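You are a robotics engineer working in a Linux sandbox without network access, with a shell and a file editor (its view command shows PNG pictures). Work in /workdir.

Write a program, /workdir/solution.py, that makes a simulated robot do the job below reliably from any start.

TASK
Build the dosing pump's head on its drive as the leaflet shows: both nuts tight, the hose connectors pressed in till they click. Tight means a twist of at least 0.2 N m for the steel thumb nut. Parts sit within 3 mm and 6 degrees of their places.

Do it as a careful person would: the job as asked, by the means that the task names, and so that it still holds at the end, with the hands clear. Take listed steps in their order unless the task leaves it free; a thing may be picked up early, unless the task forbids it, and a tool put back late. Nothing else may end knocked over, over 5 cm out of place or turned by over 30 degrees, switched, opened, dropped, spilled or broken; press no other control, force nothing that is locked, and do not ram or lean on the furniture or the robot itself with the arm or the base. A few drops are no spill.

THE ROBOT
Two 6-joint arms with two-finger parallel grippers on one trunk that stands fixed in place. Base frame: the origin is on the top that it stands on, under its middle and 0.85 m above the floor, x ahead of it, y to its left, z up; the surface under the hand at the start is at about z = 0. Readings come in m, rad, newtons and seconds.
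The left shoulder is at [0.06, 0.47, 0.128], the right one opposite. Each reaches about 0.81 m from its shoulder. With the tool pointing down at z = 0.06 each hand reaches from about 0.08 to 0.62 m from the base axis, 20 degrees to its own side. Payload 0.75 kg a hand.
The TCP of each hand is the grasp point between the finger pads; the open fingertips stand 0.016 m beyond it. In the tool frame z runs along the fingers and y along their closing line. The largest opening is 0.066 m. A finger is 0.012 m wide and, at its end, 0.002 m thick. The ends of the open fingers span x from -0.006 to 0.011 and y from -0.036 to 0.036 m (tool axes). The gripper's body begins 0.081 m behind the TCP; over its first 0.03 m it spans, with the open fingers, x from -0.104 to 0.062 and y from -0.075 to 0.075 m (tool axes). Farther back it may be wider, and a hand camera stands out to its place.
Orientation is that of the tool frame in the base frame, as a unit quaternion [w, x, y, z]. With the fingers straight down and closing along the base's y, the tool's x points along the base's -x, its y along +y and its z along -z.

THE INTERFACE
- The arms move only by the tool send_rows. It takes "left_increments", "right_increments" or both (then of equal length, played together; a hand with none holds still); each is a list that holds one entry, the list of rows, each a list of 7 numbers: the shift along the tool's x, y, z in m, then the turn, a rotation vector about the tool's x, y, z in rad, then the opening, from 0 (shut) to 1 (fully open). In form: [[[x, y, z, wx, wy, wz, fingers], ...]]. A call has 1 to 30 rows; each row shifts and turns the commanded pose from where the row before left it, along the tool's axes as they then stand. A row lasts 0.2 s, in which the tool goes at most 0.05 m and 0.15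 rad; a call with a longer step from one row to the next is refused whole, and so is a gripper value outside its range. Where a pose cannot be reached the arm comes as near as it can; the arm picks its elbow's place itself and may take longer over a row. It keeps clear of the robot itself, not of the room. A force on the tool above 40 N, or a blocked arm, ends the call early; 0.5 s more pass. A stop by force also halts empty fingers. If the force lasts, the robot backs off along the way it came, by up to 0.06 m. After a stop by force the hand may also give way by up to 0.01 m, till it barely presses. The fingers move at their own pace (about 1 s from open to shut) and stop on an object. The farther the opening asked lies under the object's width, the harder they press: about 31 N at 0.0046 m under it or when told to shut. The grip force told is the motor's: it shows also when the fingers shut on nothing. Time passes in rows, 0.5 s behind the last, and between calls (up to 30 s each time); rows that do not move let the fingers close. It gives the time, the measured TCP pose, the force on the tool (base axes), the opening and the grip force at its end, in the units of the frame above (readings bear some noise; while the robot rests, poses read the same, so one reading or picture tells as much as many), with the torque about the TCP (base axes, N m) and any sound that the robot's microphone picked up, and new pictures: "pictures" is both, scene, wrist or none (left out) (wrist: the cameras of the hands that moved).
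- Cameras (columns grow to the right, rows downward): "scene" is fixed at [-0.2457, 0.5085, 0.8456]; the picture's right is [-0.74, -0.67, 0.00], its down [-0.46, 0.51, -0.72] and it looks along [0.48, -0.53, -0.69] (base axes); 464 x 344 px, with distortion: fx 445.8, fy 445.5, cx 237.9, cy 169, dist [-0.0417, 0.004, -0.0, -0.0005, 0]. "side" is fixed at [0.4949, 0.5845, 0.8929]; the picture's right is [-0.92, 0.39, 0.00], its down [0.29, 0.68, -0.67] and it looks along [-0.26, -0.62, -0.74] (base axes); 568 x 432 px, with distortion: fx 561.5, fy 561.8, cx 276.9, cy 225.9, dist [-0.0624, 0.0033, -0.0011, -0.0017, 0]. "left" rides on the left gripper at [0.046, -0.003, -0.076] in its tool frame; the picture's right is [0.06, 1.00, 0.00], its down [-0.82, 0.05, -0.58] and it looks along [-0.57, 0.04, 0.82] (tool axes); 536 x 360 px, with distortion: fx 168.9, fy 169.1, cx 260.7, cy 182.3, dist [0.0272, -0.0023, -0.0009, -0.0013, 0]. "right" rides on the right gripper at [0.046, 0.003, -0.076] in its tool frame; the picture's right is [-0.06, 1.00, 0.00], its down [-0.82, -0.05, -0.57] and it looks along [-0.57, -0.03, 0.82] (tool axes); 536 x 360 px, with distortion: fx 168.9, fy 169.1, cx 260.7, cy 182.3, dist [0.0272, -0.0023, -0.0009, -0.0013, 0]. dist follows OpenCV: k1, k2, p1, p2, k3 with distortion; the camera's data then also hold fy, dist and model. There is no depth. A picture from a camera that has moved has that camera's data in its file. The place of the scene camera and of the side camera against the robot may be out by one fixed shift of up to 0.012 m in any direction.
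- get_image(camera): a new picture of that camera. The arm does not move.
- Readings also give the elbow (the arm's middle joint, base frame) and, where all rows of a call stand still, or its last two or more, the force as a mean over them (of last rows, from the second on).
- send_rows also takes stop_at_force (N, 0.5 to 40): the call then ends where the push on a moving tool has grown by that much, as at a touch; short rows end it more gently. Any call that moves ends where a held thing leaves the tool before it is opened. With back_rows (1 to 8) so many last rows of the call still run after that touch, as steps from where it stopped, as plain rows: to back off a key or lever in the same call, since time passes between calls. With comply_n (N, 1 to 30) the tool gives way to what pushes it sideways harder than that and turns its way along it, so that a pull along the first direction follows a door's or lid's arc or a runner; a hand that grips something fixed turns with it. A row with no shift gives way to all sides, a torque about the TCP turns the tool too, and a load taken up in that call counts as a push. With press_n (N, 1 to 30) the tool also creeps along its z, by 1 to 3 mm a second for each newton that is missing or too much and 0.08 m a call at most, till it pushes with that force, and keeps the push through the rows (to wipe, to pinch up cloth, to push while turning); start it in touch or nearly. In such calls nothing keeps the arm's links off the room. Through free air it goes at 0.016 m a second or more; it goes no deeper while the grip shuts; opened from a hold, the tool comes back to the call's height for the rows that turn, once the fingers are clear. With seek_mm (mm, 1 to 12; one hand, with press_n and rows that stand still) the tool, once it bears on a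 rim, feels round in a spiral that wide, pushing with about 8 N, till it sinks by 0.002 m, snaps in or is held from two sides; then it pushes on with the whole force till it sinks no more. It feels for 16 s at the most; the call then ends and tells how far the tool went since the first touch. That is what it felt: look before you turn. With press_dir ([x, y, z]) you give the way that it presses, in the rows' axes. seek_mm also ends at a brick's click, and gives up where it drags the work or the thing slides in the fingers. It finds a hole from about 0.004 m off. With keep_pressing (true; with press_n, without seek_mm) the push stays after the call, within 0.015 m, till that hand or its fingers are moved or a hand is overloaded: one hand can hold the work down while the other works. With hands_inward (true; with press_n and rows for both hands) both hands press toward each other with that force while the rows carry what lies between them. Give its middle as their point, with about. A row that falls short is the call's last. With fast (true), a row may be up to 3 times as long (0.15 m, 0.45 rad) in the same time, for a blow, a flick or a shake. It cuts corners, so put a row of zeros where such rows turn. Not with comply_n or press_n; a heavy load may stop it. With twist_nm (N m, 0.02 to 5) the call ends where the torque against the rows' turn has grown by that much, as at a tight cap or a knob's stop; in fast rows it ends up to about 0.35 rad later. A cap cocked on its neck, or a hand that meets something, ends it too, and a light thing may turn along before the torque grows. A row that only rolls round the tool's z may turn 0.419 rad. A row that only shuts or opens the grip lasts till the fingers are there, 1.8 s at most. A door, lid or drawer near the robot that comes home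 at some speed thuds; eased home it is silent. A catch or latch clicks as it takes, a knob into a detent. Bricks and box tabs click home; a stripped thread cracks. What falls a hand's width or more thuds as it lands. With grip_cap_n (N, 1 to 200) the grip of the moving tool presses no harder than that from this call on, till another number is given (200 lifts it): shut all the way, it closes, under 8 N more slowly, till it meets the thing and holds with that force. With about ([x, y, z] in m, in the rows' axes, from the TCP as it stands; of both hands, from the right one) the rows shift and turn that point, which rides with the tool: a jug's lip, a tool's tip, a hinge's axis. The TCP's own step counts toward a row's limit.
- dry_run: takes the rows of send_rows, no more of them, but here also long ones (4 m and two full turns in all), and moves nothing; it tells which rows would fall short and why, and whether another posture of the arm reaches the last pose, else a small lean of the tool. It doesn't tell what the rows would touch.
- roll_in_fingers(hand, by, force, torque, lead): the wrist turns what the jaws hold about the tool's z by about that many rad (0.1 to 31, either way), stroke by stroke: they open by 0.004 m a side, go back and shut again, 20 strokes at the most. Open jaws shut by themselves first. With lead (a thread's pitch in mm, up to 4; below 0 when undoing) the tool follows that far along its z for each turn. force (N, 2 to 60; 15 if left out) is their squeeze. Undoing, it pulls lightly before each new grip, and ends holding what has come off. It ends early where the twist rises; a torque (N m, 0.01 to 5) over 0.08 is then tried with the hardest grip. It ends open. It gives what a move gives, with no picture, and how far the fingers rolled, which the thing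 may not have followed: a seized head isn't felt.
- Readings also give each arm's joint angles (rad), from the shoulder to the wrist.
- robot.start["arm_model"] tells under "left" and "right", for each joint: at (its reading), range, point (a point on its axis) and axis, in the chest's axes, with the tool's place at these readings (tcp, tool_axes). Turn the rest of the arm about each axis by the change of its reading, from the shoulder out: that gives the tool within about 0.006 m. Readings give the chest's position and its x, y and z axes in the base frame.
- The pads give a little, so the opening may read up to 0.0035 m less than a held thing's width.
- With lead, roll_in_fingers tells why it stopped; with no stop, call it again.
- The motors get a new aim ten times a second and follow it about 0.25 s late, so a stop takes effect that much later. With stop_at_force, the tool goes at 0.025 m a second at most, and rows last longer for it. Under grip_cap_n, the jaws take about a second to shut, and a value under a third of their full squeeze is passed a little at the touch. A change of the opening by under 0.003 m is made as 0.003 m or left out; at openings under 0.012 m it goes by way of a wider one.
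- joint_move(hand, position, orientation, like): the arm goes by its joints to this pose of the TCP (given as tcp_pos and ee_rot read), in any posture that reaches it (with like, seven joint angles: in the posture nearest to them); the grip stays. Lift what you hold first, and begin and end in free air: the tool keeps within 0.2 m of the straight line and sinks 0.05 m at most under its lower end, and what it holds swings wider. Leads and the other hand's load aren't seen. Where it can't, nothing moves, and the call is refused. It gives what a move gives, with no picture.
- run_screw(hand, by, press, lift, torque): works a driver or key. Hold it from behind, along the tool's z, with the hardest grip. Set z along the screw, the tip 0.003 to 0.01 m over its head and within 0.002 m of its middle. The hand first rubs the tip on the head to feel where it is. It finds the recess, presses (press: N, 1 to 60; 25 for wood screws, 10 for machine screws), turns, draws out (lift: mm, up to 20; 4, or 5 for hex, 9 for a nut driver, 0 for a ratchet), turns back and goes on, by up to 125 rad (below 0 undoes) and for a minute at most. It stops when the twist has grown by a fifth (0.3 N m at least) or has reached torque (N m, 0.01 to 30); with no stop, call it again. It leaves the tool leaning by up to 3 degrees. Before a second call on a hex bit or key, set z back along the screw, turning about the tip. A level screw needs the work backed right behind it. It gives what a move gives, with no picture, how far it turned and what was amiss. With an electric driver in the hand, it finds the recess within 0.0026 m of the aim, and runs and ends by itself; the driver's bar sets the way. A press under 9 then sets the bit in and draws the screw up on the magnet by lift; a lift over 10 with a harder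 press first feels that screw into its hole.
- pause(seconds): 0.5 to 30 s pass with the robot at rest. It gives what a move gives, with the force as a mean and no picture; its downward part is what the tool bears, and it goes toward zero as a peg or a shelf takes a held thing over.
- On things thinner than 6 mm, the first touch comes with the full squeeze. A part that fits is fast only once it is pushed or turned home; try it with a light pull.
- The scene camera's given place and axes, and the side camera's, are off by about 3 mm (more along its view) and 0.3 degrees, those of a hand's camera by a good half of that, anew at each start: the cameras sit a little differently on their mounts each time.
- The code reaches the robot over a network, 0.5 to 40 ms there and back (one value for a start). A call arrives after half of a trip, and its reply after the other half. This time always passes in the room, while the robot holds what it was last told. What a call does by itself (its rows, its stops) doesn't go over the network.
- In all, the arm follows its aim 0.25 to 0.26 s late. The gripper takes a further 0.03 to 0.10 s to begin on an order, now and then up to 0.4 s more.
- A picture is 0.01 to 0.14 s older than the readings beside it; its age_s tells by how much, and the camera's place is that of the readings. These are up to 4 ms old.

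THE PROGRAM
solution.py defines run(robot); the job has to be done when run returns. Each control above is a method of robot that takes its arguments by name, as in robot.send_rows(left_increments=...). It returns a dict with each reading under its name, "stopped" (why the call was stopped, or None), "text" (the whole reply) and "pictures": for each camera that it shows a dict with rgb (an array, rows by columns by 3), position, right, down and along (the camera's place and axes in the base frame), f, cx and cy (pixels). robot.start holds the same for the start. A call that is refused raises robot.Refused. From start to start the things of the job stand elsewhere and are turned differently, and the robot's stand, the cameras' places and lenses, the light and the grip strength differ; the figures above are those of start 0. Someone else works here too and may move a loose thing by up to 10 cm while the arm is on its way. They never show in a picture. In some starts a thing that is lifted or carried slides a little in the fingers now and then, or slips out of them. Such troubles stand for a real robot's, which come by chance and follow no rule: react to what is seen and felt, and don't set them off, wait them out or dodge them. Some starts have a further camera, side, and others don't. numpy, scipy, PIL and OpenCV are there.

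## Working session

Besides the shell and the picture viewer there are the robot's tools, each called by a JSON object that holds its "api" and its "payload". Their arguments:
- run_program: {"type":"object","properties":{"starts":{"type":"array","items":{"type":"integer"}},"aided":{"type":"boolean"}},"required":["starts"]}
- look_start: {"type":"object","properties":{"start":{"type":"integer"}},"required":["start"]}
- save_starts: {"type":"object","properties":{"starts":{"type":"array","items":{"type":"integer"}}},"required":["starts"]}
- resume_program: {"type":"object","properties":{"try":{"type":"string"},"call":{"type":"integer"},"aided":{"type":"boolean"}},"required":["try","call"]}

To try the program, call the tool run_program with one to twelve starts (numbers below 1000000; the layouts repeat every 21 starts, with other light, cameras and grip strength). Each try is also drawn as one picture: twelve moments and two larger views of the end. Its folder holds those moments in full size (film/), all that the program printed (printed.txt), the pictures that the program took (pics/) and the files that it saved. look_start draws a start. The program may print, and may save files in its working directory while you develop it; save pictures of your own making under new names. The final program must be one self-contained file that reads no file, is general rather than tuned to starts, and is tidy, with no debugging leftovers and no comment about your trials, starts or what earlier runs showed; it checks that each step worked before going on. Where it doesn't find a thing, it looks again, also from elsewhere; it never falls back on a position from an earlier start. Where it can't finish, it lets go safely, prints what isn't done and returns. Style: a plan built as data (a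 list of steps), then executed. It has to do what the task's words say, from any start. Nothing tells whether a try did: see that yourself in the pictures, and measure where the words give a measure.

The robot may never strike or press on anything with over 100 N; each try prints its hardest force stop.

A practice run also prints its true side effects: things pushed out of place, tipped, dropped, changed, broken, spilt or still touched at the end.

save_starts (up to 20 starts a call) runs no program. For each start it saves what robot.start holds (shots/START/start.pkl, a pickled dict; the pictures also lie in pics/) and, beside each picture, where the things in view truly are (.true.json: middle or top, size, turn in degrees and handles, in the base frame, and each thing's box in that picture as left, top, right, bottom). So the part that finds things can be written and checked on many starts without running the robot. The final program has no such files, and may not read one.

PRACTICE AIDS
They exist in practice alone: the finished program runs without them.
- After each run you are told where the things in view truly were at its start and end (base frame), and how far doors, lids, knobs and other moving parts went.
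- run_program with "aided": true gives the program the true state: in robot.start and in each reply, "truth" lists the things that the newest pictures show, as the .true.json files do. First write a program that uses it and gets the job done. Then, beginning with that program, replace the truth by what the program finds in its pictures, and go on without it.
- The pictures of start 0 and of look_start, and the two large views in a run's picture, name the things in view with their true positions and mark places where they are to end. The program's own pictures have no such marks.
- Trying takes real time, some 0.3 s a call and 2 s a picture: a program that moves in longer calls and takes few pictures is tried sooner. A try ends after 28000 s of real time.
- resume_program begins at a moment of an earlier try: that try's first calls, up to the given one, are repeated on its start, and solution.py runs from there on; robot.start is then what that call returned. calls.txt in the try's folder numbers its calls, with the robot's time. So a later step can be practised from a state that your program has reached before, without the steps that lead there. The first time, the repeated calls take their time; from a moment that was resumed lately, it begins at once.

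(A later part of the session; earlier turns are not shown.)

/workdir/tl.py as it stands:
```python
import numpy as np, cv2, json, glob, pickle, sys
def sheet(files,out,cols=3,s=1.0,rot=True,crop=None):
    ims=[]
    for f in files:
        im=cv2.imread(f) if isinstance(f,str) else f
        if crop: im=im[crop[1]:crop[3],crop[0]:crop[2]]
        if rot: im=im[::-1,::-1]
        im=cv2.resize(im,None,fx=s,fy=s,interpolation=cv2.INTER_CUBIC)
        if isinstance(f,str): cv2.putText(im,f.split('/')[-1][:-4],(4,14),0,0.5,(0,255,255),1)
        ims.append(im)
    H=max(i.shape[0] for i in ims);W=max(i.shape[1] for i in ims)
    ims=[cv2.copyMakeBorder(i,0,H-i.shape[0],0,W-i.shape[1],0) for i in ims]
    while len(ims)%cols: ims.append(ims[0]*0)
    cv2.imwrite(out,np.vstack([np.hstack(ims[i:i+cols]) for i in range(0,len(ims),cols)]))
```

View /workdir/v/a.png

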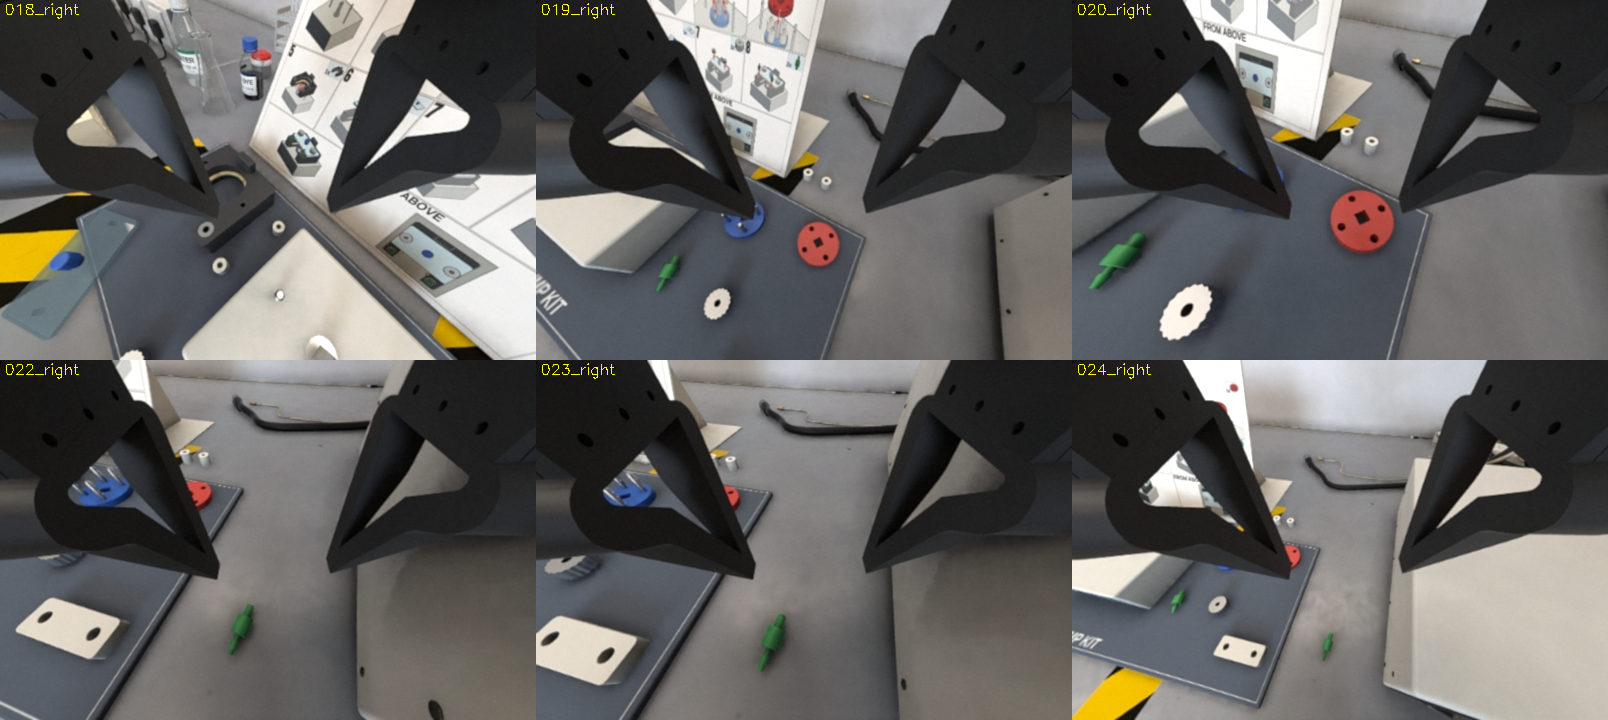

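View /workdir/runs/004_start0/film.png

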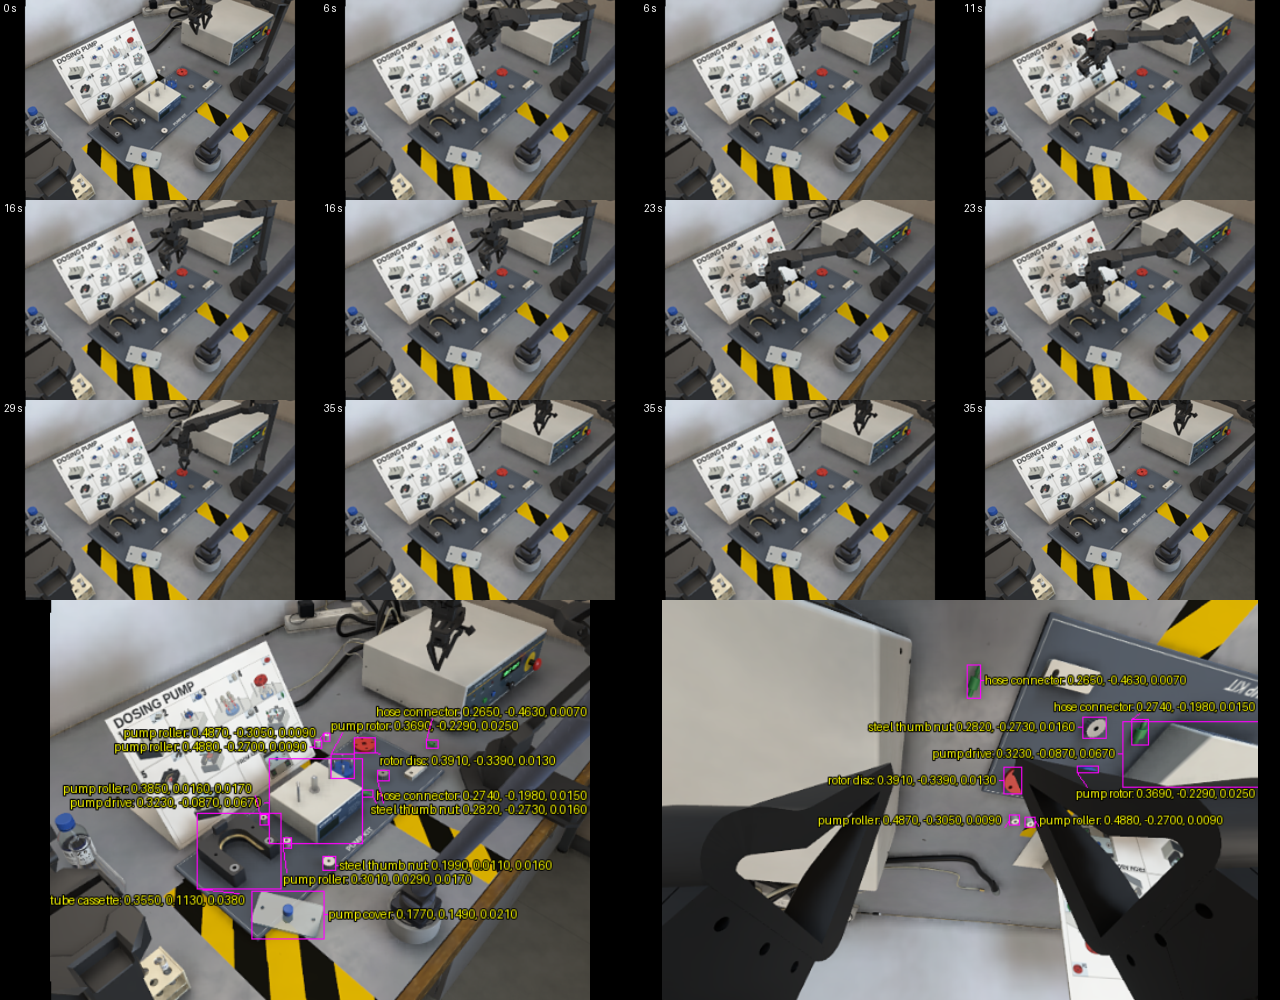

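```bash
cd /workdir; mkdir -p src
cat > src/lib0.py <<'EOF'
import numpy as np, pickle, time
from scipy.spatial.transform import Rotation as Rot
np.set_printoptions(precision=4,suppress=True,linewidth=200)
def q2R(q): return Rot.from_quat([q[1],q[2],q[3],q[0]]).as_matrix()
def R2q(R):
    q=Rot.from_matrix(R).as_quat(); return [q[3],q[0],q[1],q[2]]
def rv2R(v): return Rot.from_rotvec(v).as_matrix()
def R2rv(R): return Rot.from_matrix(R).as_rotvec()
DOWN=np.diag([-1.,1,-1])
def Rz(a): return Rot.from_euler('z',a,degrees=True).as_matrix()
def Ry(a): return Rot.from_euler('y',a,degrees=True).as_matrix()
def Rx(a): return Rot.from_euler('x',a,degrees=True).as_matrix()
def ori(yaw,pitch=0,roll=0):
    "camera looks toward yaw; pitch>0: fingers point forward"
    return Rz(yaw)@Ry(-pitch)@Rx(roll)@DOWN
LOG=[]
class Arm:
    def __init__(s,robot,h):
        s.robot=robot;s.h=h;s.last=robot.start;s.g=min(1,robot.start[h+'_opening']/0.066);s.sync()
    def sync(s): s.cp,s.cR=s.p.copy(),s.R.copy()
    @property
    def p(s): return np.array(s.last[s.h+'_tcp_pos'])
    @property
    def R(s): return q2R(s.last[s.h+'_ee_rot'])
    def rows(s,p,R,step,rstep,g):
        rv=R2rv(s.cR.T@R)
        n=int(max(1,np.ceil(np.linalg.norm(p-s.cp)/step),np.ceil(np.linalg.norm(rv)/rstep)))
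        rows=[];Rk=s.cR
        for i in range(n):
            rows.append([*(Rk.T@(p-s.cp)/n),*(rv/n),g]); Rk=Rk@rv2R(rv/n)
        return rows
    def send(s,rows,pic='none',tag='',**kw):
        s.last=s.robot.send_rows(**{s.h+'_increments':[[list(map(float,r)) for r in rows]]},pictures=pic,**kw)
        for r in rows:
            s.cp=s.cp+s.cR@np.array(r[:3]); s.cR=s.cR@rv2R(r[3:6])
        s.note(tag,pic)
    def note(s,tag='',pic='none'):
        if pic!='none' and s.h not in s.last['pictures']:
            s.last['pictures'][s.h]=s.robot.get_image(camera=s.h)['pictures'][s.h]
        extra=[l for l in s.last['text'].split('\n') if not l.startswith(('left_','right_','chest','clock','right joints','left joints','pictures'))]
        if s.last['stopped'] or 'out of reach' in s.last['text']: s.sync()
        e=R2rv(s.R@s.cR.T)
        print(len(LOG),tag,'p',np.round(s.p*1000,1),'err',np.round((s.p-s.cp)*1000,1),np.round(np.degrees(e),2),'F',s.last.get(s.h+'_mean force',s.last[s.h+'_force']),'op',s.last[s.h+'_opening'],s.last[s.h+'_grasp_force'],*extra)
        LOG.append(dict(h=s.h,tag=tag,cp=s.cp.copy(),cR=s.cR.copy(),r=s.last))
    def go(s,p,R=None,pic='none',g=None,step=0.03,rstep=0.12,rest=2,tag='',**kw):
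        if g is not None: s.g=g
        R=s.cR if R is None else R
        rows=s.rows(np.array(p,float),R,step,rstep,s.g)+[[0,0,0,0,0,0,s.g]]*rest
        while len(rows)>30:
            s.send(rows[:26],**kw); rows=rows[26:]
        s.send(rows,pic,tag,**kw)
    def rel(s,d,**kw): s.go(s.cp+np.array(d),**kw)
def run(robot):
    try: main(robot)
    finally: pickle.dump(LOG,open('log.pkl','wb'))
EOF
cat > src/e1.py <<'EOF'
def main(robot):
    a=Arm(robot,'right')
    a.go([0.33,-0.3,0.25],ori(0))
    a.go([0.323,-0.087,0.17],ori(0),pic='wrist')
    a.go([0.323,-0.087,0.15],ori(0),pic='wrist')
    for k in range(2): a.rel([0,0,0],pic='wrist',rest=8,tag='rest')
    for ax in range(3):
        for sg,n in((1,4),(-1,7),(1,3)):
            for k in range(n):
                a.rel(np.eye(3)[ax]*sg*0.0015,pic='wrist',tag='xyz'[ax]+'%+d'%sg)
    for yaw,pitch,roll,p in [(0,0,0,(0.3,-0.087,0.22)),(0,-25,0,(0.3,-0.087,0.2)),(45,0,0,(0.32,-0.087,0.17)),(45,-20,0,(0.32,-0.087,0.17)),(45,25,0,(0.32,-0.087,0.17)),(90,0,0,(0.32,-0.087,0.17)),(135,0,0,(0.32,-0.087,0.17)),(180,0,0,(0.32,-0.087,0.17)),(90,0,20,(0.32,-0.087,0.17)),(45,0,-20,(0.32,-0.087,0.17)),(-45,0,0,(0.32,-0.087,0.17)),(-90,0,0,(0.32,-0.087,0.17)),(0,0,0,(0.25,-0.1,0.17)),(0,0,0,(0.16,-0.15,0.12)),(0,0,0,(0.19,-0.1,0.08)),(45,0,0,(0.2,-0.3,0.12)),(45,0,0,(0.3,-0.25,0.08)),(90,0,0,(0.35,-0.3,0.2)),(90,-20,0,(0.4,-0.3,0.2)),(90,0,0,(0.42,-0.25,0.1)),(0,0,0,(0.4,-0.3,0.1)),(0,0,0,(0.4,-0.3,0.25)),(0,-25,0,(0.3,-0.35,0.25)),(0,0,0,(0.2,-0.35,0.25))]:
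        a.go(p,ori(yaw,pitch,roll),pic='wrist',tag='cal')
    b=Arm(robot,'left')
    b.go([0.3,0.35,0.28],ori(-45),pic='wrist',tag='cal')
    for yaw,pitch,roll,p in [(-45,0,0,(0.3,0.15,0.25)),(-60,-15,0,(0.3,0.1,0.22)),(-60,0,0,(0.3,0.05,0.18)),(-60,25,0,(0.32,-0.02,0.18)),(-60,35,0,(0.35,-0.09,0.17)),(-60,0,0,(0.3,0.1,0.15)),(0,0,0,(0.36,0.113,0.12)),(0,-20,0,(0.36,0.113,0.12)),(-90,0,0,(0.355,0.1,0.12)),(-45,0,0,(0.355,0.1,0.1)),(-45,0,0,(0.2,0.13,0.15)),(-45,0,0,(0.2,0.13,0.08)),(0,0,0,(0.2,0.149,0.08)),(0,0,0,(0.25,0.149,0.25))]:
        b.go(p,ori(yaw,pitch,roll),pic='wrist',tag='cal')
EOF
cat src/lib0.py src/e1.py > solution.py
```

```text
(no output)
```

{"api": "run_program", "payload": {"starts": [0]}}

```text
start 0: the program ran to its end; ended at 145 s after 86 calls; force stops 0; side effects: none; picture: runs/005_start0/film.png
truly, at the start (base frame, m): pump drive middle [0.323, -0.087, 0.067], turned -90.0 degrees; pump rotor middle [0.369, -0.229, 0.025], turned -45.0 degrees; pump roller middle [0.301, 0.029, 0.017], turned -4.0 degrees; pump roller middle [0.385, 0.016, 0.017], turned -99.0 degrees; pump roller middle [0.487, -0.305, 0.009], turned 10.0 degrees; pump roller middle [0.488, -0.27, 0.009], turned -25.0 degrees; rotor disc middle [0.391, -0.339, 0.013], turned 145.0 degrees; tube cassette middle [0.355, 0.113, 0.038], turned -90.0 degrees; pump cover middle [0.177, 0.149, 0.021], turned 30.0 degrees; steel thumb nut middle [0.199, 0.011, 0.016], turned -22.0 degrees; hose connector middle [0.274, -0.198, 0.015], turned -74.0 degrees; steel thumb nut middle [0.282, -0.273, 0.016], turned -180.0 degrees; hose connector middle [0.265, -0.463, 0.007], turned 175.0 degrees; water bottle cap middle [0.52, 0.49, 0.164],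 turned -85.0 degrees; small beaker middle [0.39, 0.495, 0.034], turned -120.0 degrees; lab beaker middle [0.38, 0.39, 0.048], turned -70.0 degrees
truly, at the end (base frame, m): pump drive middle [0.323, -0.087, 0.067], turned -90.0 degrees; pump rotor middle [0.369, -0.229, 0.025], turned -45.0 degrees; pump roller middle [0.301, 0.029, 0.017], turned -4.0 degrees; pump roller middle [0.385, 0.016, 0.017], turned -99.0 degrees; pump roller middle [0.487, -0.305, 0.009], turned 10.0 degrees; pump roller middle [0.488, -0.27, 0.009], turned -25.0 degrees; rotor disc middle [0.391, -0.339, 0.013], turned 145.0 degrees; tube cassette middle [0.355, 0.113, 0.038], turned -90.0 degrees; pump cover middle [0.177, 0.149, 0.021], turned 30.0 degrees; steel thumb nut middle [0.199, 0.011, 0.016], turned -22.0 degrees; hose connector middle [0.274, -0.198, 0.015], turned -74.0 degrees; steel thumb nut middle [0.282, -0.273, 0.016], turned -180.0 degrees; hose connector middle [0.265, -0.463, 0.007], turned 175.0 degrees; blank tube middle [0.222, 0.377, 0.055], turned -90.0 degrees; tube stopper middle [0.221, 0.457, 0.107], turned -93.0 degrees; glass test tube middle [0.247, 0.428, 0.055], turned -90.0 degrees
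 F [3.53, 4.56, 0.31] op 0.0659 0.1
63 cal p [ 296.9 -253.5   79.3] err [-3.1 -3.5 -0.7] [-0.83 -0.1  -0.33] F [-4.51, -3.76, 0.02] op 0.0659 0.0
64 cal p [ 349.1 -300.7  191.5] err [-0.9 -0.7 -8.5] [-0.81  0.65 -0.16] F [0.51, 0.84, -4.62] op 0.0659 0.0
65 cal p [ 399.  -301.5  199.5] err [-1.  -1.5 -0.5] [-0.28 -0.3  -0.28] F [-6.64, -5.2, -3.48] op 0.0659 0.1
66 cal p [ 420.9 -249.7  104.2] err [0.9 0.3 4.2] [-0.57 -0.4   0.08] F [0.94, 0.87, 3.13] op 0.0659 0.1
67 cal p [ 401.  -299.3   95.2] err [ 1.   0.7 -4.8] [-0.8   0.46  0.11] F [7.22, 3.75, -1.41] op 0.0659 0.1
68 cal p [ 400.6 -299.8  242.5] err [ 0.6  0.2 -7.5] [-1.03  0.92 -0.23] F [0.42, 0.46, -3.77] op 0.0659 0.0
69 cal p [ 302.  -349.2  248.9] err [ 2.   0.8 -1.1] [-0.5  -0.04 -0.12] F [6.8, 2.88, 1.94] op 0.0659 0.1
70 cal p [ 199.8 -349.6  249.7] err [-0.2  0.4 -0.3] [-0.46 -0.11 -0.34] F [3.22, 2.27, 3.86] op 0.0659 0.1
71 cal p [300.8 350.1 274.9] err [ 0.8  0.1 -5.1] [0.84 0.52 0.23] F [0.8, -0.72, -4.39] op 0.0659 0.1
72 cal p [299.1 151.1 247.1] err [-0.9  1.1 -2.9] [ 0.74 -0.31 -0.28] F [-5.0, 6.41, -4.84] op 0.0659 0.1
73 cal p [299.6 101.  217.4] err [-0.4  1.  -2.6] [ 0.88 -0.52  0.08] F [-6.17, 9.92, -4.69] op 0.0659 0.0
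74 cal p [301.5  49.2 167.8] err [  1.5  -0.8 -12.2] [ 1.81  0.15 -0.26] F [7.39, -13.23, 2.5] op 0.0659 0.0
75 cal p [321.7 -19.2 164.3] err [  1.7   0.8 -15.7] [ 2.03  0.09 -0.2 ] F [6.26, -11.77, 1.49] op 0.0659 0.0
76 cal p [349.4 -86.3 162.9] err [-0.6  3.7 -7.1] [1.46 0.05 0.01] F [-4.96, 10.55, -1.79] op 0.0659 0.0
77 cal p [300.8  98.4 140.9] err [ 0.8 -1.6 -9.1] [ 1.38 -0.13 -0.  ] F [5.35, -8.26, -0.44] op 0.0659 0.1
78 cal p [358.3 116.1 118.4] err [-1.7  3.1 -1.6] [ 1.26 -0.23 -0.46] F [-6.09, 7.07, -1.17] op 0.0659 0.1
79 cal p [359.7 115.3 118.6] err [-0.3  2.3 -1.4] [ 0.81 -0.55 -0.03] F [-8.22, 7.8, -1.76] op 0.0659 0.1
80 cal p [357.2 101.3 109.2] err [  2.2   1.3 -10.8] [1.54 0.73 0.16] F [8.55, -10.09, 0.02] op 0.0659 0.1
81 cal p [357.3 100.8  97.1] err [ 2.3  0.8 -2.9] [ 0.72 -0.05 -0.28] F [1.08, -1.56, 0.78] op 0.0659 0.1
82 cal p [201.6 128.8 142.7] err [ 1.6 -1.2 -7.3] [ 1.19 -0.12 -0.18] F [3.17, -8.39, -0.43] op 0.0659 0.1
83 cal p [200.7 130.6  80.2] err [0.7 0.6 0.2] [ 0.44 -0.43 -0.28] F [0.48, -0.92, 3.18] op 0.0659 0.0
84 cal p [201.3 150.   73.8] err [ 1.3  1.  -6.2] [ 1.26 -0.34 -0.46] F [3.11, -7.78, -0.54] op 0.0659 0.0
85 cal p [248.2 150.3 247.3] err [-1.8  1.3 -2.7] [ 0.8  -0.46 -0.11] F [-3.81, 6.14, -3.66] op 0.0659 0.1
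```

```bash
cd /workdir; head -47 runs/005_start0/printed.txt | sed 's/ op .*//; s/p \[.*\] err/err/' | cut -c1-100; python3 -c "
from tl import *
L=pickle.load(open('runs/005_start0/log.pkl','rb'))
ims=[]
for i in [2,47,48,49,50,52,54,57,59,61,63,66]:
    im=L[i]['r']['pictures']['right']['rgb'][::-1,::-1,::-1].copy(); cv2.putText(im,str(i),(4,14),0,0.5,(0,255,255),1); ims.append(im)
sheet(ims,'v/a.png',3,1,rot=False)
"
```

```text
0  err [-0.6 -1.2 -0.4] [-0.34 -0.11  0.23] F [-5.25, -3.69, -4.37]
1  err [ 0.4 -1.4 -3.8] [-0.69 -0.23  0.23] F [-5.37, -7.92, -3.48]
2  err [1.7 0.4 1.4] [-0.34 -0.46  0.34] F [0.53, 1.08, 3.43]
3 rest err [1.7 0.2 0.9] [-0.34 -0.46  0.34] F [0.88, 0.87, 3.35]
4 rest err [1.5 0.  0.1] [-0.46 -0.46  0.34] F [0.46, 0.36, 3.08]
5 x+1 err [ 0.  -0.1 -0.1] [-0.46 -0.46  0.34] F [-1.25, -1.77, 1.64]
6 x+1 err [-1.  -0.5 -1.1] [-0.57 -0.34  0.23] F [-3.71, -4.89, -0.36]
7 x+1 err [-1.2 -0.7 -2.2] [-0.69 -0.23  0.23] F [-6.28, -8.64, -2.7]
8 x+1 err [-1.5 -0.9 -2.2] [-0.69 -0.23  0.23] F [-6.31, -8.75, -3.27]
9 x-1 err [ 0.1 -0.8 -2.2] [-0.69 -0.34  0.23] F [-4.72, -6.74, -1.66]
10 x-1 err [ 1.6 -0.8 -2.3] [-0.69 -0.34  0.23] F [1.84, 2.63, 2.37]
11 x-1 err [ 2.9 -1.1 -2.7] [-0.8  -0.23  0.11] F [3.45, 4.72, 2.29]
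12 x-1 err [ 2.6 -1.6 -4.9] [-1.03 -0.11  0.11] F [4.63, 6.04, 2.75]
13 x-1 err [ 2.6 -0.9 -5.8] [-1.15 -0.    0.11] F [5.24, 6.71, 2.65]
14 x-1 err [ 3.6 -0.8 -6. ] [-1.15 -0.    0.11] F [5.64, 7.41, 2.38]
15 x-1 err [ 2.8 -1.5 -8.8] [-1.38  0.23  0.11] F [6.61, 9.17, 1.23]
16 x+1 err [ 1.3 -1.5 -8.7] [-1.38  0.23  0.11] F [2.09, 2.78, -0.98]
17 x+1 err [-0.2 -1.4 -8.5] [-1.38  0.23  0.11] F [-0.99, -1.51, -2.58]
18 x+1 err [-1.1 -0.8 -7.5] [-1.26  0.11  0.23] F [-3.18, -3.98, -3.79]
19 y+1 err [-0.8 -2.  -6.1] [-1.15  0.    0.23] F [-4.26, -5.9, -3.43]
20 y+1 err [-0.1 -2.7 -4.1] [-1.03 -0.11  0.23] F [-4.81, -7.23, -3.3]
21 y+1 err [ 0.5 -3.3 -2.5] [-0.8  -0.23  0.23] F [-6.08, -8.43, -3.18]
22 y+1 err [ 1.1 -3.5 -2.4] [-0.8  -0.34  0.11] F [-5.86, -9.38, -3.31]
23 y-1 err [ 1.2 -2.  -2.4] [-0.8  -0.34  0.11] F [-2.84, -4.08, -1.04]
24 y-1 err [ 1.2 -0.5 -2.5] [-0.8  -0.34  0.11] F [1.36, 1.65, 1.43]
25 y-1 err [ 1.1  0.9 -2.6] [-0.8  -0.34  0.23] F [2.57, 3.86, 2.49]
26 y-1 err [ 0.8  1.2 -4.6] [-1.03 -0.11  0.23] F [4.19, 6.42, 2.33]
27 y-1 err [ 0.9  0.8 -7.2] [-1.26  0.11  0.23] F [5.35, 8.27, 1.91]
28 y-1 err [ 0.2  0.8 -9.5] [-1.49  0.23  0.23] F [6.46, 10.19, 1.62]
29 y-1 err [  0.5   0.7 -10.3] [-1.6   0.23  0.23] F [7.48, 11.2, 1.08]
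30 y+1 err [  0.5  -0.9 -10.2] [-1.6   0.23  0.23] F [3.86, 5.86, -0.89]
31 y+1 err [ 0.6 -2.3 -9.8] [-1.49  0.34  0.23] F [-1.17, -1.83, -3.74]
32 y+1 err [ 1.4 -2.7 -8.1] [-1.26  0.11  0.11] F [-2.88, -4.6, -3.35]
33 z+1 err [ 1.4 -2.7 -8. ] [-1.26  0.11  0.11] F [-3.19, -4.6, -3.9]
34 z+1 err [ 1.3 -2.9 -8. ] [-1.38  0.11  0.11] F [-3.01, -4.2, -3.97]
35 z+1 err [ 1.5 -2.1 -7.6] [-1.26  0.11  0.11] F [-2.86, -4.89, -3.81]
36 z+1 err [ 1.5 -2.1 -8.8] [-1.26  0.11  0.11] F [-1.13, -1.56, -3.24]
37 z-1 err [ 1.5 -2.  -7.1] [-1.26  0.11  0.11] F [-0.15, -0.14, -1.75]
38 z-1 err [ 1.7 -2.1 -5.8] [-1.26 -0.    0.11] F [1.48, 1.25, -0.58]
39 z-1 err [ 2.  -1.5 -4. ] [-1.15 -0.11  0.11] F [3.25, 4.0, 1.84]
40 z-1 err [ 2.1 -1.2 -2.9] [-1.03 -0.23  0.11] F [3.97, 5.52, 2.76]
41 z-1 err [ 2.6 -0.7 -2.7] [-0.8  -0.34  0.11] F [3.8, 4.72, 2.81]
42 z-1 err [ 2.2 -1.3 -3. ] [-0.92 -0.23  0.23] F [3.01, 4.23, 2.5]
43 z-1 err [ 2.1 -0.8 -2.3] [-0.8  -0.34  0.23] F [2.99, 4.5, 2.98]
44 z+1 err [ 2.1 -0.9 -3.9] [-0.8  -0.34  0.23] F [1.23, 1.46, 0.53]
45 z+1 err [ 2.  -1.  -5.4] [-0.8  -0.34  0.23] F [0.32, 0.05, -1.04]
46 z+1 err [ 1.3 -1.8 -6.7] [-1.15 -0.11  0.23] F [-2.15, -3.24, -2.58]
```

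View /workdir/v/a.png

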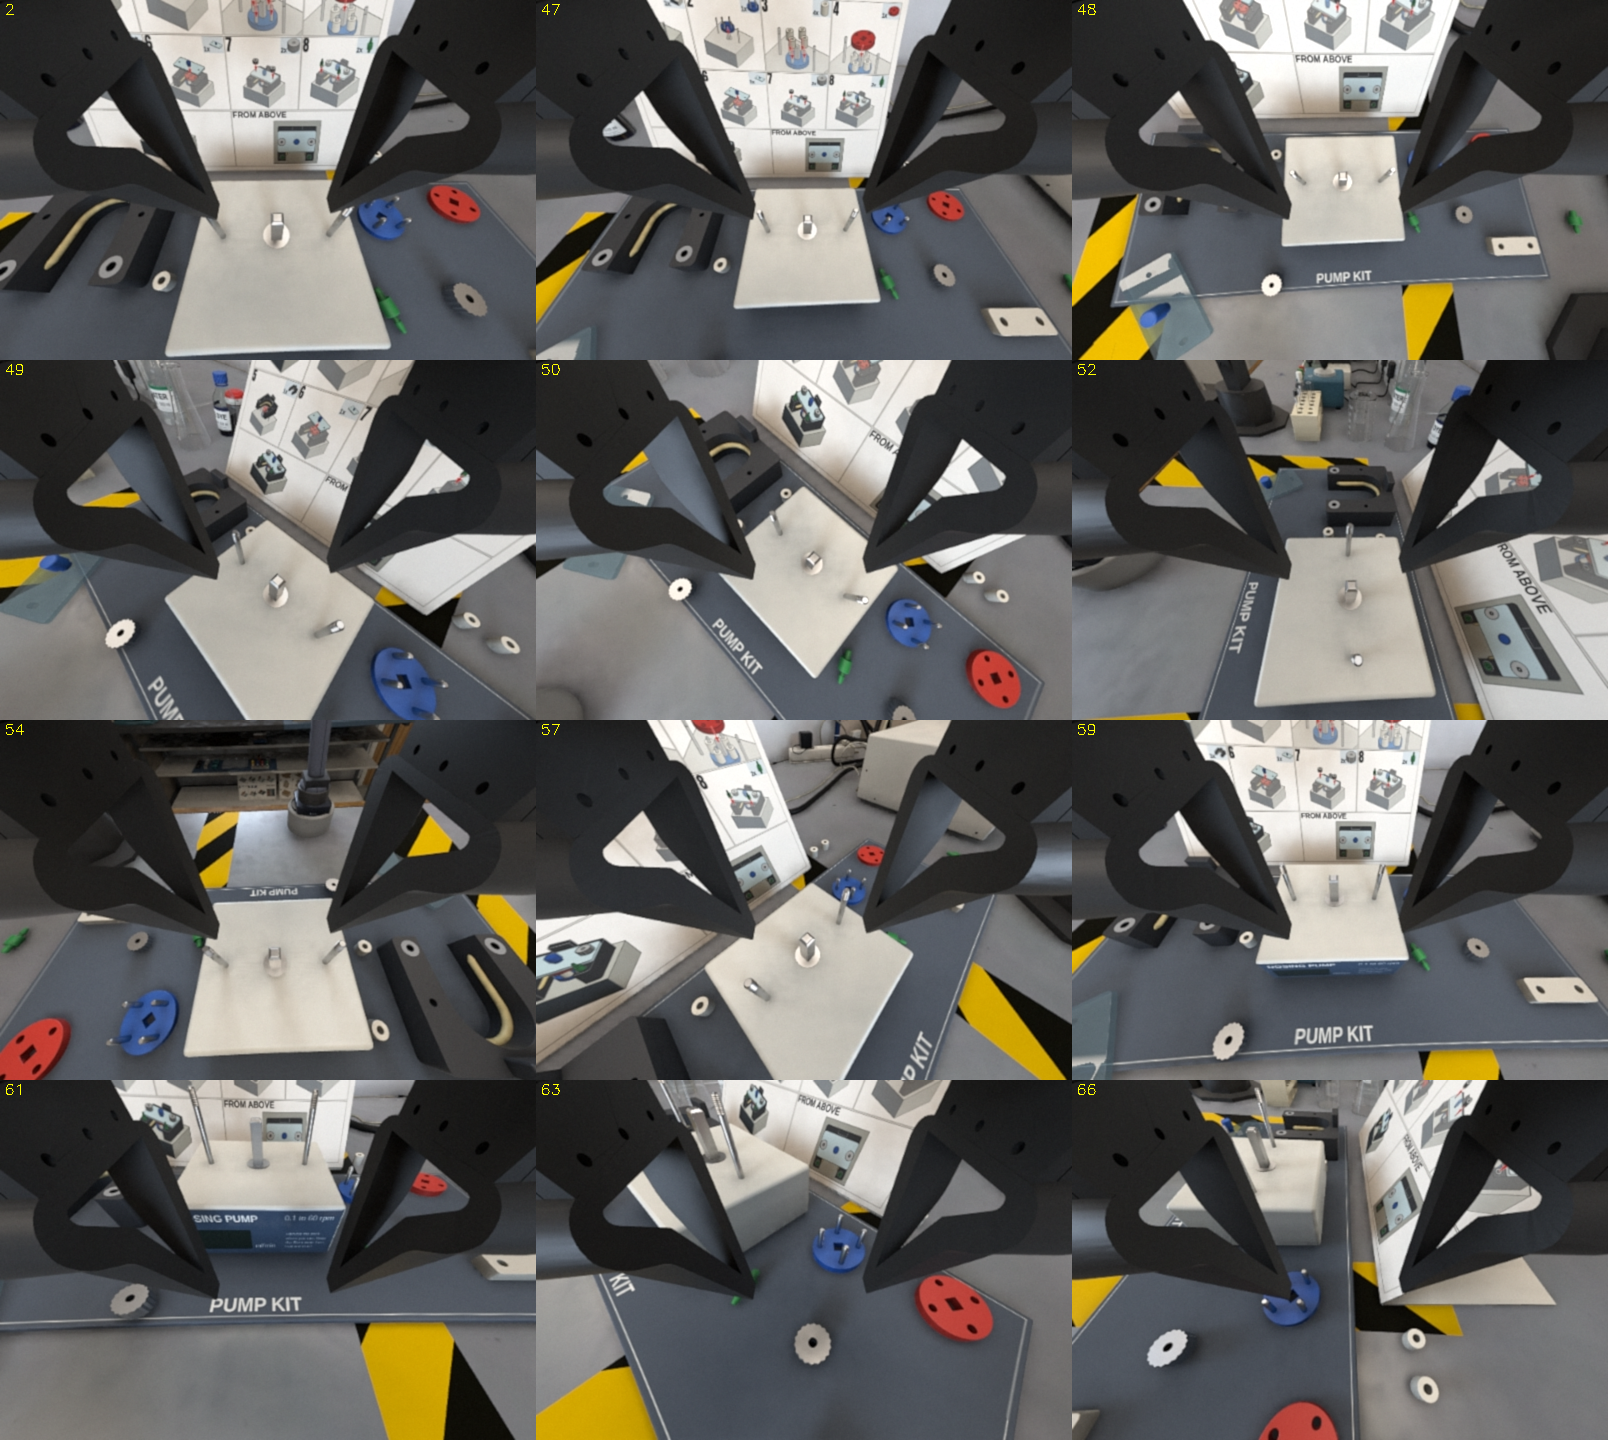

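```bash
cd /workdir; cat > kin.py <<'EOF'
import numpy as np, pickle
from scipy.spatial.transform import Rotation as Rot
from scipy.optimize import least_squares
np.set_printoptions(precision=4,suppress=True,linewidth=200)
def q2R(q): return Rot.from_quat([q[1],q[2],q[3],q[0]]).as_matrix()
def rv2R(v):
    v=np.asarray(v,float);t=np.linalg.norm(v)
    if t<1e-12: return np.eye(3)
    k=v/t;K=np.array([[0,-k[2],k[1]],[k[2],0,-k[0]],[-k[1],k[0],0]])
    return np.eye(3)+np.sin(t)*K+(1-np.cos(t))*K@K
def R2rv(R): return Rot.from_matrix(R).as_rotvec()
J=[0,1,3,4,5,6]
class Kin:
    def __init__(s,start,h):
        m=start['arm_model'][h]; c=np.array(start['chest position'])
        s.at=np.array(m['at'])[J]; s.pt=np.array(m['point'])[J]+c; s.ax=np.array(m['axis'])[J]; s.ax/=np.linalg.norm(s.ax,axis=1)[:,None]
        s.p0=np.array(m['tcp'])+c; u,_,v=np.linalg.svd(np.array(m['tool_axes']).T); s.R0=u@v
    def fk(s,q,full=False):
        R=np.eye(3);t=np.zeros(3);A=[];P=[]
        for i in range(6):
            A.append(R@s.ax[i]);P.append(R@s.pt[i]+t)
            Ri=rv2R(s.ax[i]*(q[i]-s.at[i])); t=t+R@(s.pt[i]-Ri@s.pt[i]); R=R@Ri
        p=R@s.p0+t
        if full: return p,R@s.R0,np.array(A),np.array(P)
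        return p,R@s.R0
    def jac(s,q):
        p,R,A,P=s.fk(q,True); return np.vstack([np.cross(A,p-P).T,A.T])
    def ik(s,p,R,q):
        q=q.copy()
        for i in range(20):
            p1,R1=s.fk(q); e=np.r_[p-p1,R2rv(R@R1.T)]
            q+=np.linalg.solve(s.jac(q),e)
            if np.abs(e).max()<1e-8:break
        return q
EOF
python3 -c "
from kin import *
L=pickle.load(open('runs/005_start0/log.pkl','rb'))
st=pickle.load(open('shots/0/start.pkl','rb'))
K={h:Kin(st,h) for h in ['left','right']}
qp=None
for i,l in enumerate(L):
    h=l['h'];r=l['r'];k=K[h]
    q=np.array(r[h+'_joint angles'])[J]
    p,R=k.fk(q)
    qm=k.ik(np.array(r[h+'_tcp_pos']),q2R(r[h+'_ee_rot']),q)
    qc=k.ik(l['cp'],l['cR'],q)
    f=lambda v:' '.join('%5.1f'%x for x in v*1000)
    if qp is not None and (i<33 or i%2): print('%2d'%i,'%-4s'%l['tag'],'q-qc',f(qm-qc),'| dq',' '.join('%6.1f'%x for x in (qm-qp)*1000),'| fkerr %.1f'%(np.linalg.norm(p-r[h+'_tcp_pos'])*1000))
    qp=qm
"
```

```text
 1      q-qc   1.9   3.1   8.0 -10.1  -3.4  -1.5 | dq  407.2  512.2 -395.2   -3.7 -111.0  408.1 | fkerr 0.6
 2      q-qc   1.8   4.4 -11.5 -10.1   7.6  -3.1 | dq   -0.2    7.6   37.6    0.1  -52.5   -1.7 | fkerr 0.7
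 3 rest q-qc   1.5   4.0  -9.2 -10.1   5.6  -3.4 | dq   -0.2   -0.4    2.3   -0.0   -1.9   -0.2 | fkerr 0.6
 4 rest q-qc   2.1   4.5  -7.4 -11.2   4.9  -2.6 | dq    0.6    0.5    1.9   -1.1   -0.7    0.7 | fkerr 0.6
 5 x+1  q-qc   4.7   1.2  -1.5 -11.2   2.4  -0.1 | dq   -0.1   -0.2    1.0   -0.0   -0.8   -0.1 | fkerr 0.4
 6 x+1  q-qc   5.7   0.4   3.1 -10.7   1.3   2.9 | dq   -1.6    2.3   -0.2    0.5    0.7    0.4 | fkerr 0.5
 7 x+1  q-qc   5.6   1.8   4.6 -10.2   1.2   2.7 | dq   -2.8    4.6   -3.5    0.5    1.6   -2.8 | fkerr 0.5
 8 x+1  q-qc   5.9   0.6   6.5 -10.2   0.5   3.0 | dq   -2.4    1.9   -3.0   -0.0    1.1   -2.4 | fkerr 0.2
 9 x-1  q-qc   3.9   3.4   2.1 -11.8   0.9   1.2 | dq    0.6   -0.3    0.5   -1.6   -1.3    0.8 | fkerr 0.4
10 x-1  q-qc   1.2   6.6  -2.5 -11.9   2.4  -1.4 | dq    0.0    0.0    0.3   -0.0   -0.3    0.0 | fkerr 0.3
11 x-1  q-qc  -1.6  10.6  -7.4 -11.3   6.1  -2.3 | dq   -0.2    0.9   -0.1    0.5    1.9    1.7 | fkerr 0.6
12 x-1  q-qc  -1.5  12.6  -3.2 -11.9   4.3  -2.0 | dq    2.8   -1.0    9.0   -0.6   -3.5    3.0 | fkerr 0.1
13 x-1  q-qc  -0.9  17.2  -7.2 -11.4   6.6  -1.5 | dq    3.3    1.4    0.8    0.6    0.6    3.2 | fkerr 0.5
14 x-1  q-qc  -2.5  19.6 -10.3 -11.4   7.3  -3.2 | dq    1.0   -0.6    1.7    0.0   -1.0    1.0 | fkerr 0.4
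15 x-1  q-qc  -2.4  21.2  -3.4 -10.3   4.2  -3.1 | dq    2.8   -1.4   11.7    1.1   -4.7    2.7 | fkerr 0.6
16 x+1  q-qc   0.2  18.1   1.1 -10.3   2.9  -0.4 | dq   -0.0   -0.1   -0.3    0.0    0.3   -0.0 | fkerr 0.6
17 x+1  q-qc   3.0  15.3   4.8 -10.2   2.0   2.3 | dq    0.1    0.2   -1.0    0.0    0.8    0.1 | fkerr 0.5
18 x+1  q-qc   5.6  12.7   5.4 -10.8   1.1   2.9 | dq   -0.1    0.5   -4.2   -0.6    0.9   -2.1 | fkerr 0.4
19 y+1  q-qc   3.8   7.1   9.6 -11.3  -0.1   1.2 | dq    0.1   -1.2   -2.9   -0.5    1.3    0.1 | fkerr 0.4
20 y+1  q-qc   2.0   3.4   8.5 -11.9   1.8  -0.7 | dq   -0.1    0.9   -8.1   -0.5    4.5   -0.1 | fkerr 0.3
21 y+1  q-qc  -0.1  -1.1  10.2 -11.3   0.2  -2.8 | dq   -0.2    0.0   -5.4    0.6    1.0   -0.3 | fkerr 0.6
22 y+1  q-qc  -0.7  -1.4  10.3 -12.9  -0.7  -1.2 | dq    1.2    4.3   -7.1   -1.6    1.7    3.4 | fkerr 0.5
23 y-1  q-qc   1.0   3.4   2.8 -12.9   2.0   0.4 | dq   -0.2    0.2   -0.3   -0.0    0.1   -0.2 | fkerr 0.3
24 y-1  q-qc   2.8   8.0  -4.1 -12.9   4.3   2.2 | dq    0.0    0.0    0.3   -0.0   -0.3    0.0 | fkerr 0.8
25 y-1  q-qc   4.6  12.0 -10.1 -12.9   6.2   2.1 | dq    0.1   -0.5    1.1   -0.0   -0.6   -1.9 | fkerr 0.6
26 y-1  q-qc   5.1  17.2 -11.4 -11.9   8.0   2.5 | dq   -1.4    0.7    5.7    1.0   -0.8   -1.4 | fkerr 0.8
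27 y-1  q-qc   4.0  21.4  -9.2 -10.9   7.0   1.3 | dq   -2.9   -0.3    9.2    1.0   -3.4   -3.0 | fkerr 0.7
28 y-1  q-qc   5.6  24.3  -5.8 -11.5   5.2   3.0 | dq   -0.3   -1.6   10.3   -0.6   -4.3   -0.2 | fkerr 0.4
29 y-1  q-qc   5.4  26.2  -6.0 -12.7   5.1   3.1 | dq   -2.0   -2.5    6.7   -1.2   -2.6   -1.8 | fkerr 0.5
30 y+1  q-qc   3.5  21.4   1.1 -12.7   2.8   1.1 | dq   -0.1   -0.3    0.2   -0.0    0.1   -0.1 | fkerr 0.5
31 y+1  q-qc   0.4  16.9   6.8  -9.9   1.1  -2.3 | dq   -1.2   -0.1   -1.3    2.8    0.8   -1.6 | fkerr 0.6
32 y+1  q-qc  -1.1  12.5   7.9 -10.9  -1.1  -1.7 | dq    0.4    0.0   -5.8   -1.0    0.3    2.4 | fkerr 0.5
33 z+1  q-qc  -1.1  12.3   7.8 -10.9  -0.8  -1.8 | dq   -0.0   -0.8   -4.2    0.0    4.9   -0.1 | fkerr 0.5
35 z+1  q-qc  -0.6  13.9   3.9 -10.9   1.4  -1.4 | dq    0.1    0.8   -7.6    1.1    5.2   -0.1 | fkerr 0.5
37 z-1  q-qc  -0.4  14.0   2.1 -10.9   3.2  -1.3 | dq    0.1    0.2   -1.0    0.0    0.8    0.1 | fkerr 0.3
39 z-1  q-qc   0.2  12.5  -5.9 -13.0   8.8  -0.4 | dq    0.4    0.3   -1.4   -0.5   -1.6    0.5 | fkerr 0.6
41 z-1  q-qc   0.1  10.3  -7.0 -13.0   4.8  -0.4 | dq   -0.5   -0.1    4.5    0.6   -8.8   -0.5 | fkerr 0.7
43 z-1  q-qc   0.8   8.9  -6.1 -13.0   5.3  -1.5 | dq    1.0   -0.3    3.2   -0.5   -5.6    1.1 | fkerr 0.4
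45 z+1  q-qc   0.8   9.5   3.4 -13.0  -4.7  -1.6 | dq    0.1   -0.5    0.8    0.0   -0.3    0.1 | fkerr 0.5
47 cal  q-qc   0.6  23.9   9.4 -11.3  -0.3   1.7 | dq   41.4  -39.0 -150.0    1.8  206.7   45.1 | fkerr 0.3
49 cal  q-qc   1.2  25.1  -3.0 -13.9   4.0   7.9 | dq  104.5 -136.6  290.1 -350.0 -403.1 -752.9 | fkerr 0.2
51 cal  q-qc  -2.1  20.5  -0.8  -5.9   2.5  -1.5 | dq   59.3 -539.8  881.9 -174.0 -1088.4  101.8 | fkerr 0.5
53 cal  q-qc   0.6   2.1   6.6  -9.9  -0.4   4.3 | dq    1.5    2.7   -3.5    0.5    0.3 -787.9 | fkerr 0.3
55 cal  q-qc   3.6   7.6 -11.3 -14.6   6.4   3.2 | dq -110.1  172.7 -248.1  268.4  295.2 1487.8 | fkerr 0.3
57 cal  q-qc   3.8  25.2  -4.3 -13.0   2.9   5.2 | dq -137.5  -49.9   61.3  327.0 -115.4 1432.8 | fkerr 0.6
59 cal  q-qc   1.6  23.0  -1.2 -12.7  -1.2  11.4 | dq  119.8 -166.4  245.6    0.9  -82.6 -1442.1 | fkerr 0.5
61 cal  q-qc   4.5   1.8   7.6 -16.2   8.9  17.4 | dq  -32.1  206.4 -141.2   -2.5  -68.1  -30.2 | fkerr 0.4
63 cal  q-qc   5.8  -7.5  12.1 -13.4   4.1  18.2 | dq -145.7  388.6 -241.9   -0.2 -140.4 -143.9 | fkerr 0.1
65 cal  q-qc   1.1  -5.5  10.4  -5.5  -4.2   8.1 | dq   78.8  249.2 -300.0 -285.1  235.4   75.5 | fkerr 0.6
67 cal  q-qc   5.1  17.9  -7.3  -9.6   2.9   6.9 | dq  -85.0 -107.2  186.8    4.3  -65.0 1484.4 | fkerr 0.6
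69 cal  q-qc   4.0   8.3  -6.2  -5.7  -0.8   6.7 | dq -109.6 -125.9  195.0  163.7  317.4  -76.6 | fkerr 0.5
71 cal  q-qc   4.9   9.2   8.9  -9.0  -3.4   7.6 | dq -251.1  293.9 -310.5   -2.4   27.5 -1039.1 | fkerr 0.1
73 cal  q-qc   5.6  -0.1  10.6 -14.8  -2.3   4.8 | dq   73.1  361.5 -420.7  -16.1  321.6 -187.3 | fkerr 0.6
75 cal  q-qc   1.2  26.4   2.2 -14.5   3.5  -1.2 | dq   35.3  -54.2  153.0  -21.4 -531.2   43.4 | fkerr 1.1
77 cal  q-qc   7.2  24.3  -5.6 -15.1   0.2   9.7 | dq -101.9 -270.0  399.2   36.6  476.4 -113.9 | fkerr 1.2
79 cal  q-qc   3.4  -4.6  10.6 -15.8  -4.0   4.3 | dq -104.7  177.9 -256.8  244.0  318.5  -99.1 | fkerr 0.1
81 cal  q-qc  -1.2  11.7  -9.1  -8.9   6.6  -4.0 | dq    1.1   -2.4   45.0   -1.3  -62.2  779.5 | fkerr 0.5
83 cal  q-qc   3.0   1.4  -2.6 -11.1   5.5   3.1 | dq    0.4   59.5  144.7   -0.9 -218.3    0.9 | fkerr 0.5
85 cal  q-qc   9.9  -2.2  11.9 -14.0  -1.6   6.8 | dq -116.9  -61.5 -522.1    2.1  573.9 -119.3 | fkerr 0.5
```

```bash
cd /workdir; python3 -c "
from tl import *
L=pickle.load(open('runs/005_start0/log.pkl','rb'))
def im(i): return L[i]['r']['pictures'][L[i]['h']]['rgb'][::-1,::-1,::-1].copy()
sheet([im(61)[0:130,170:350],im(63)[0:130,120:300],im(49)[150:280,200:380],im(54)[230:360,0:180],im(63)[120:250,240:420],im(49)[230:360,356:536]],'v/a.png',3,3.4,rot=False)
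sheet([im(i) for i in [77,78,79,80,81,83,84,75,76]],'v/b.png',3,1,rot=False)
"
```

```text
(no output)
```

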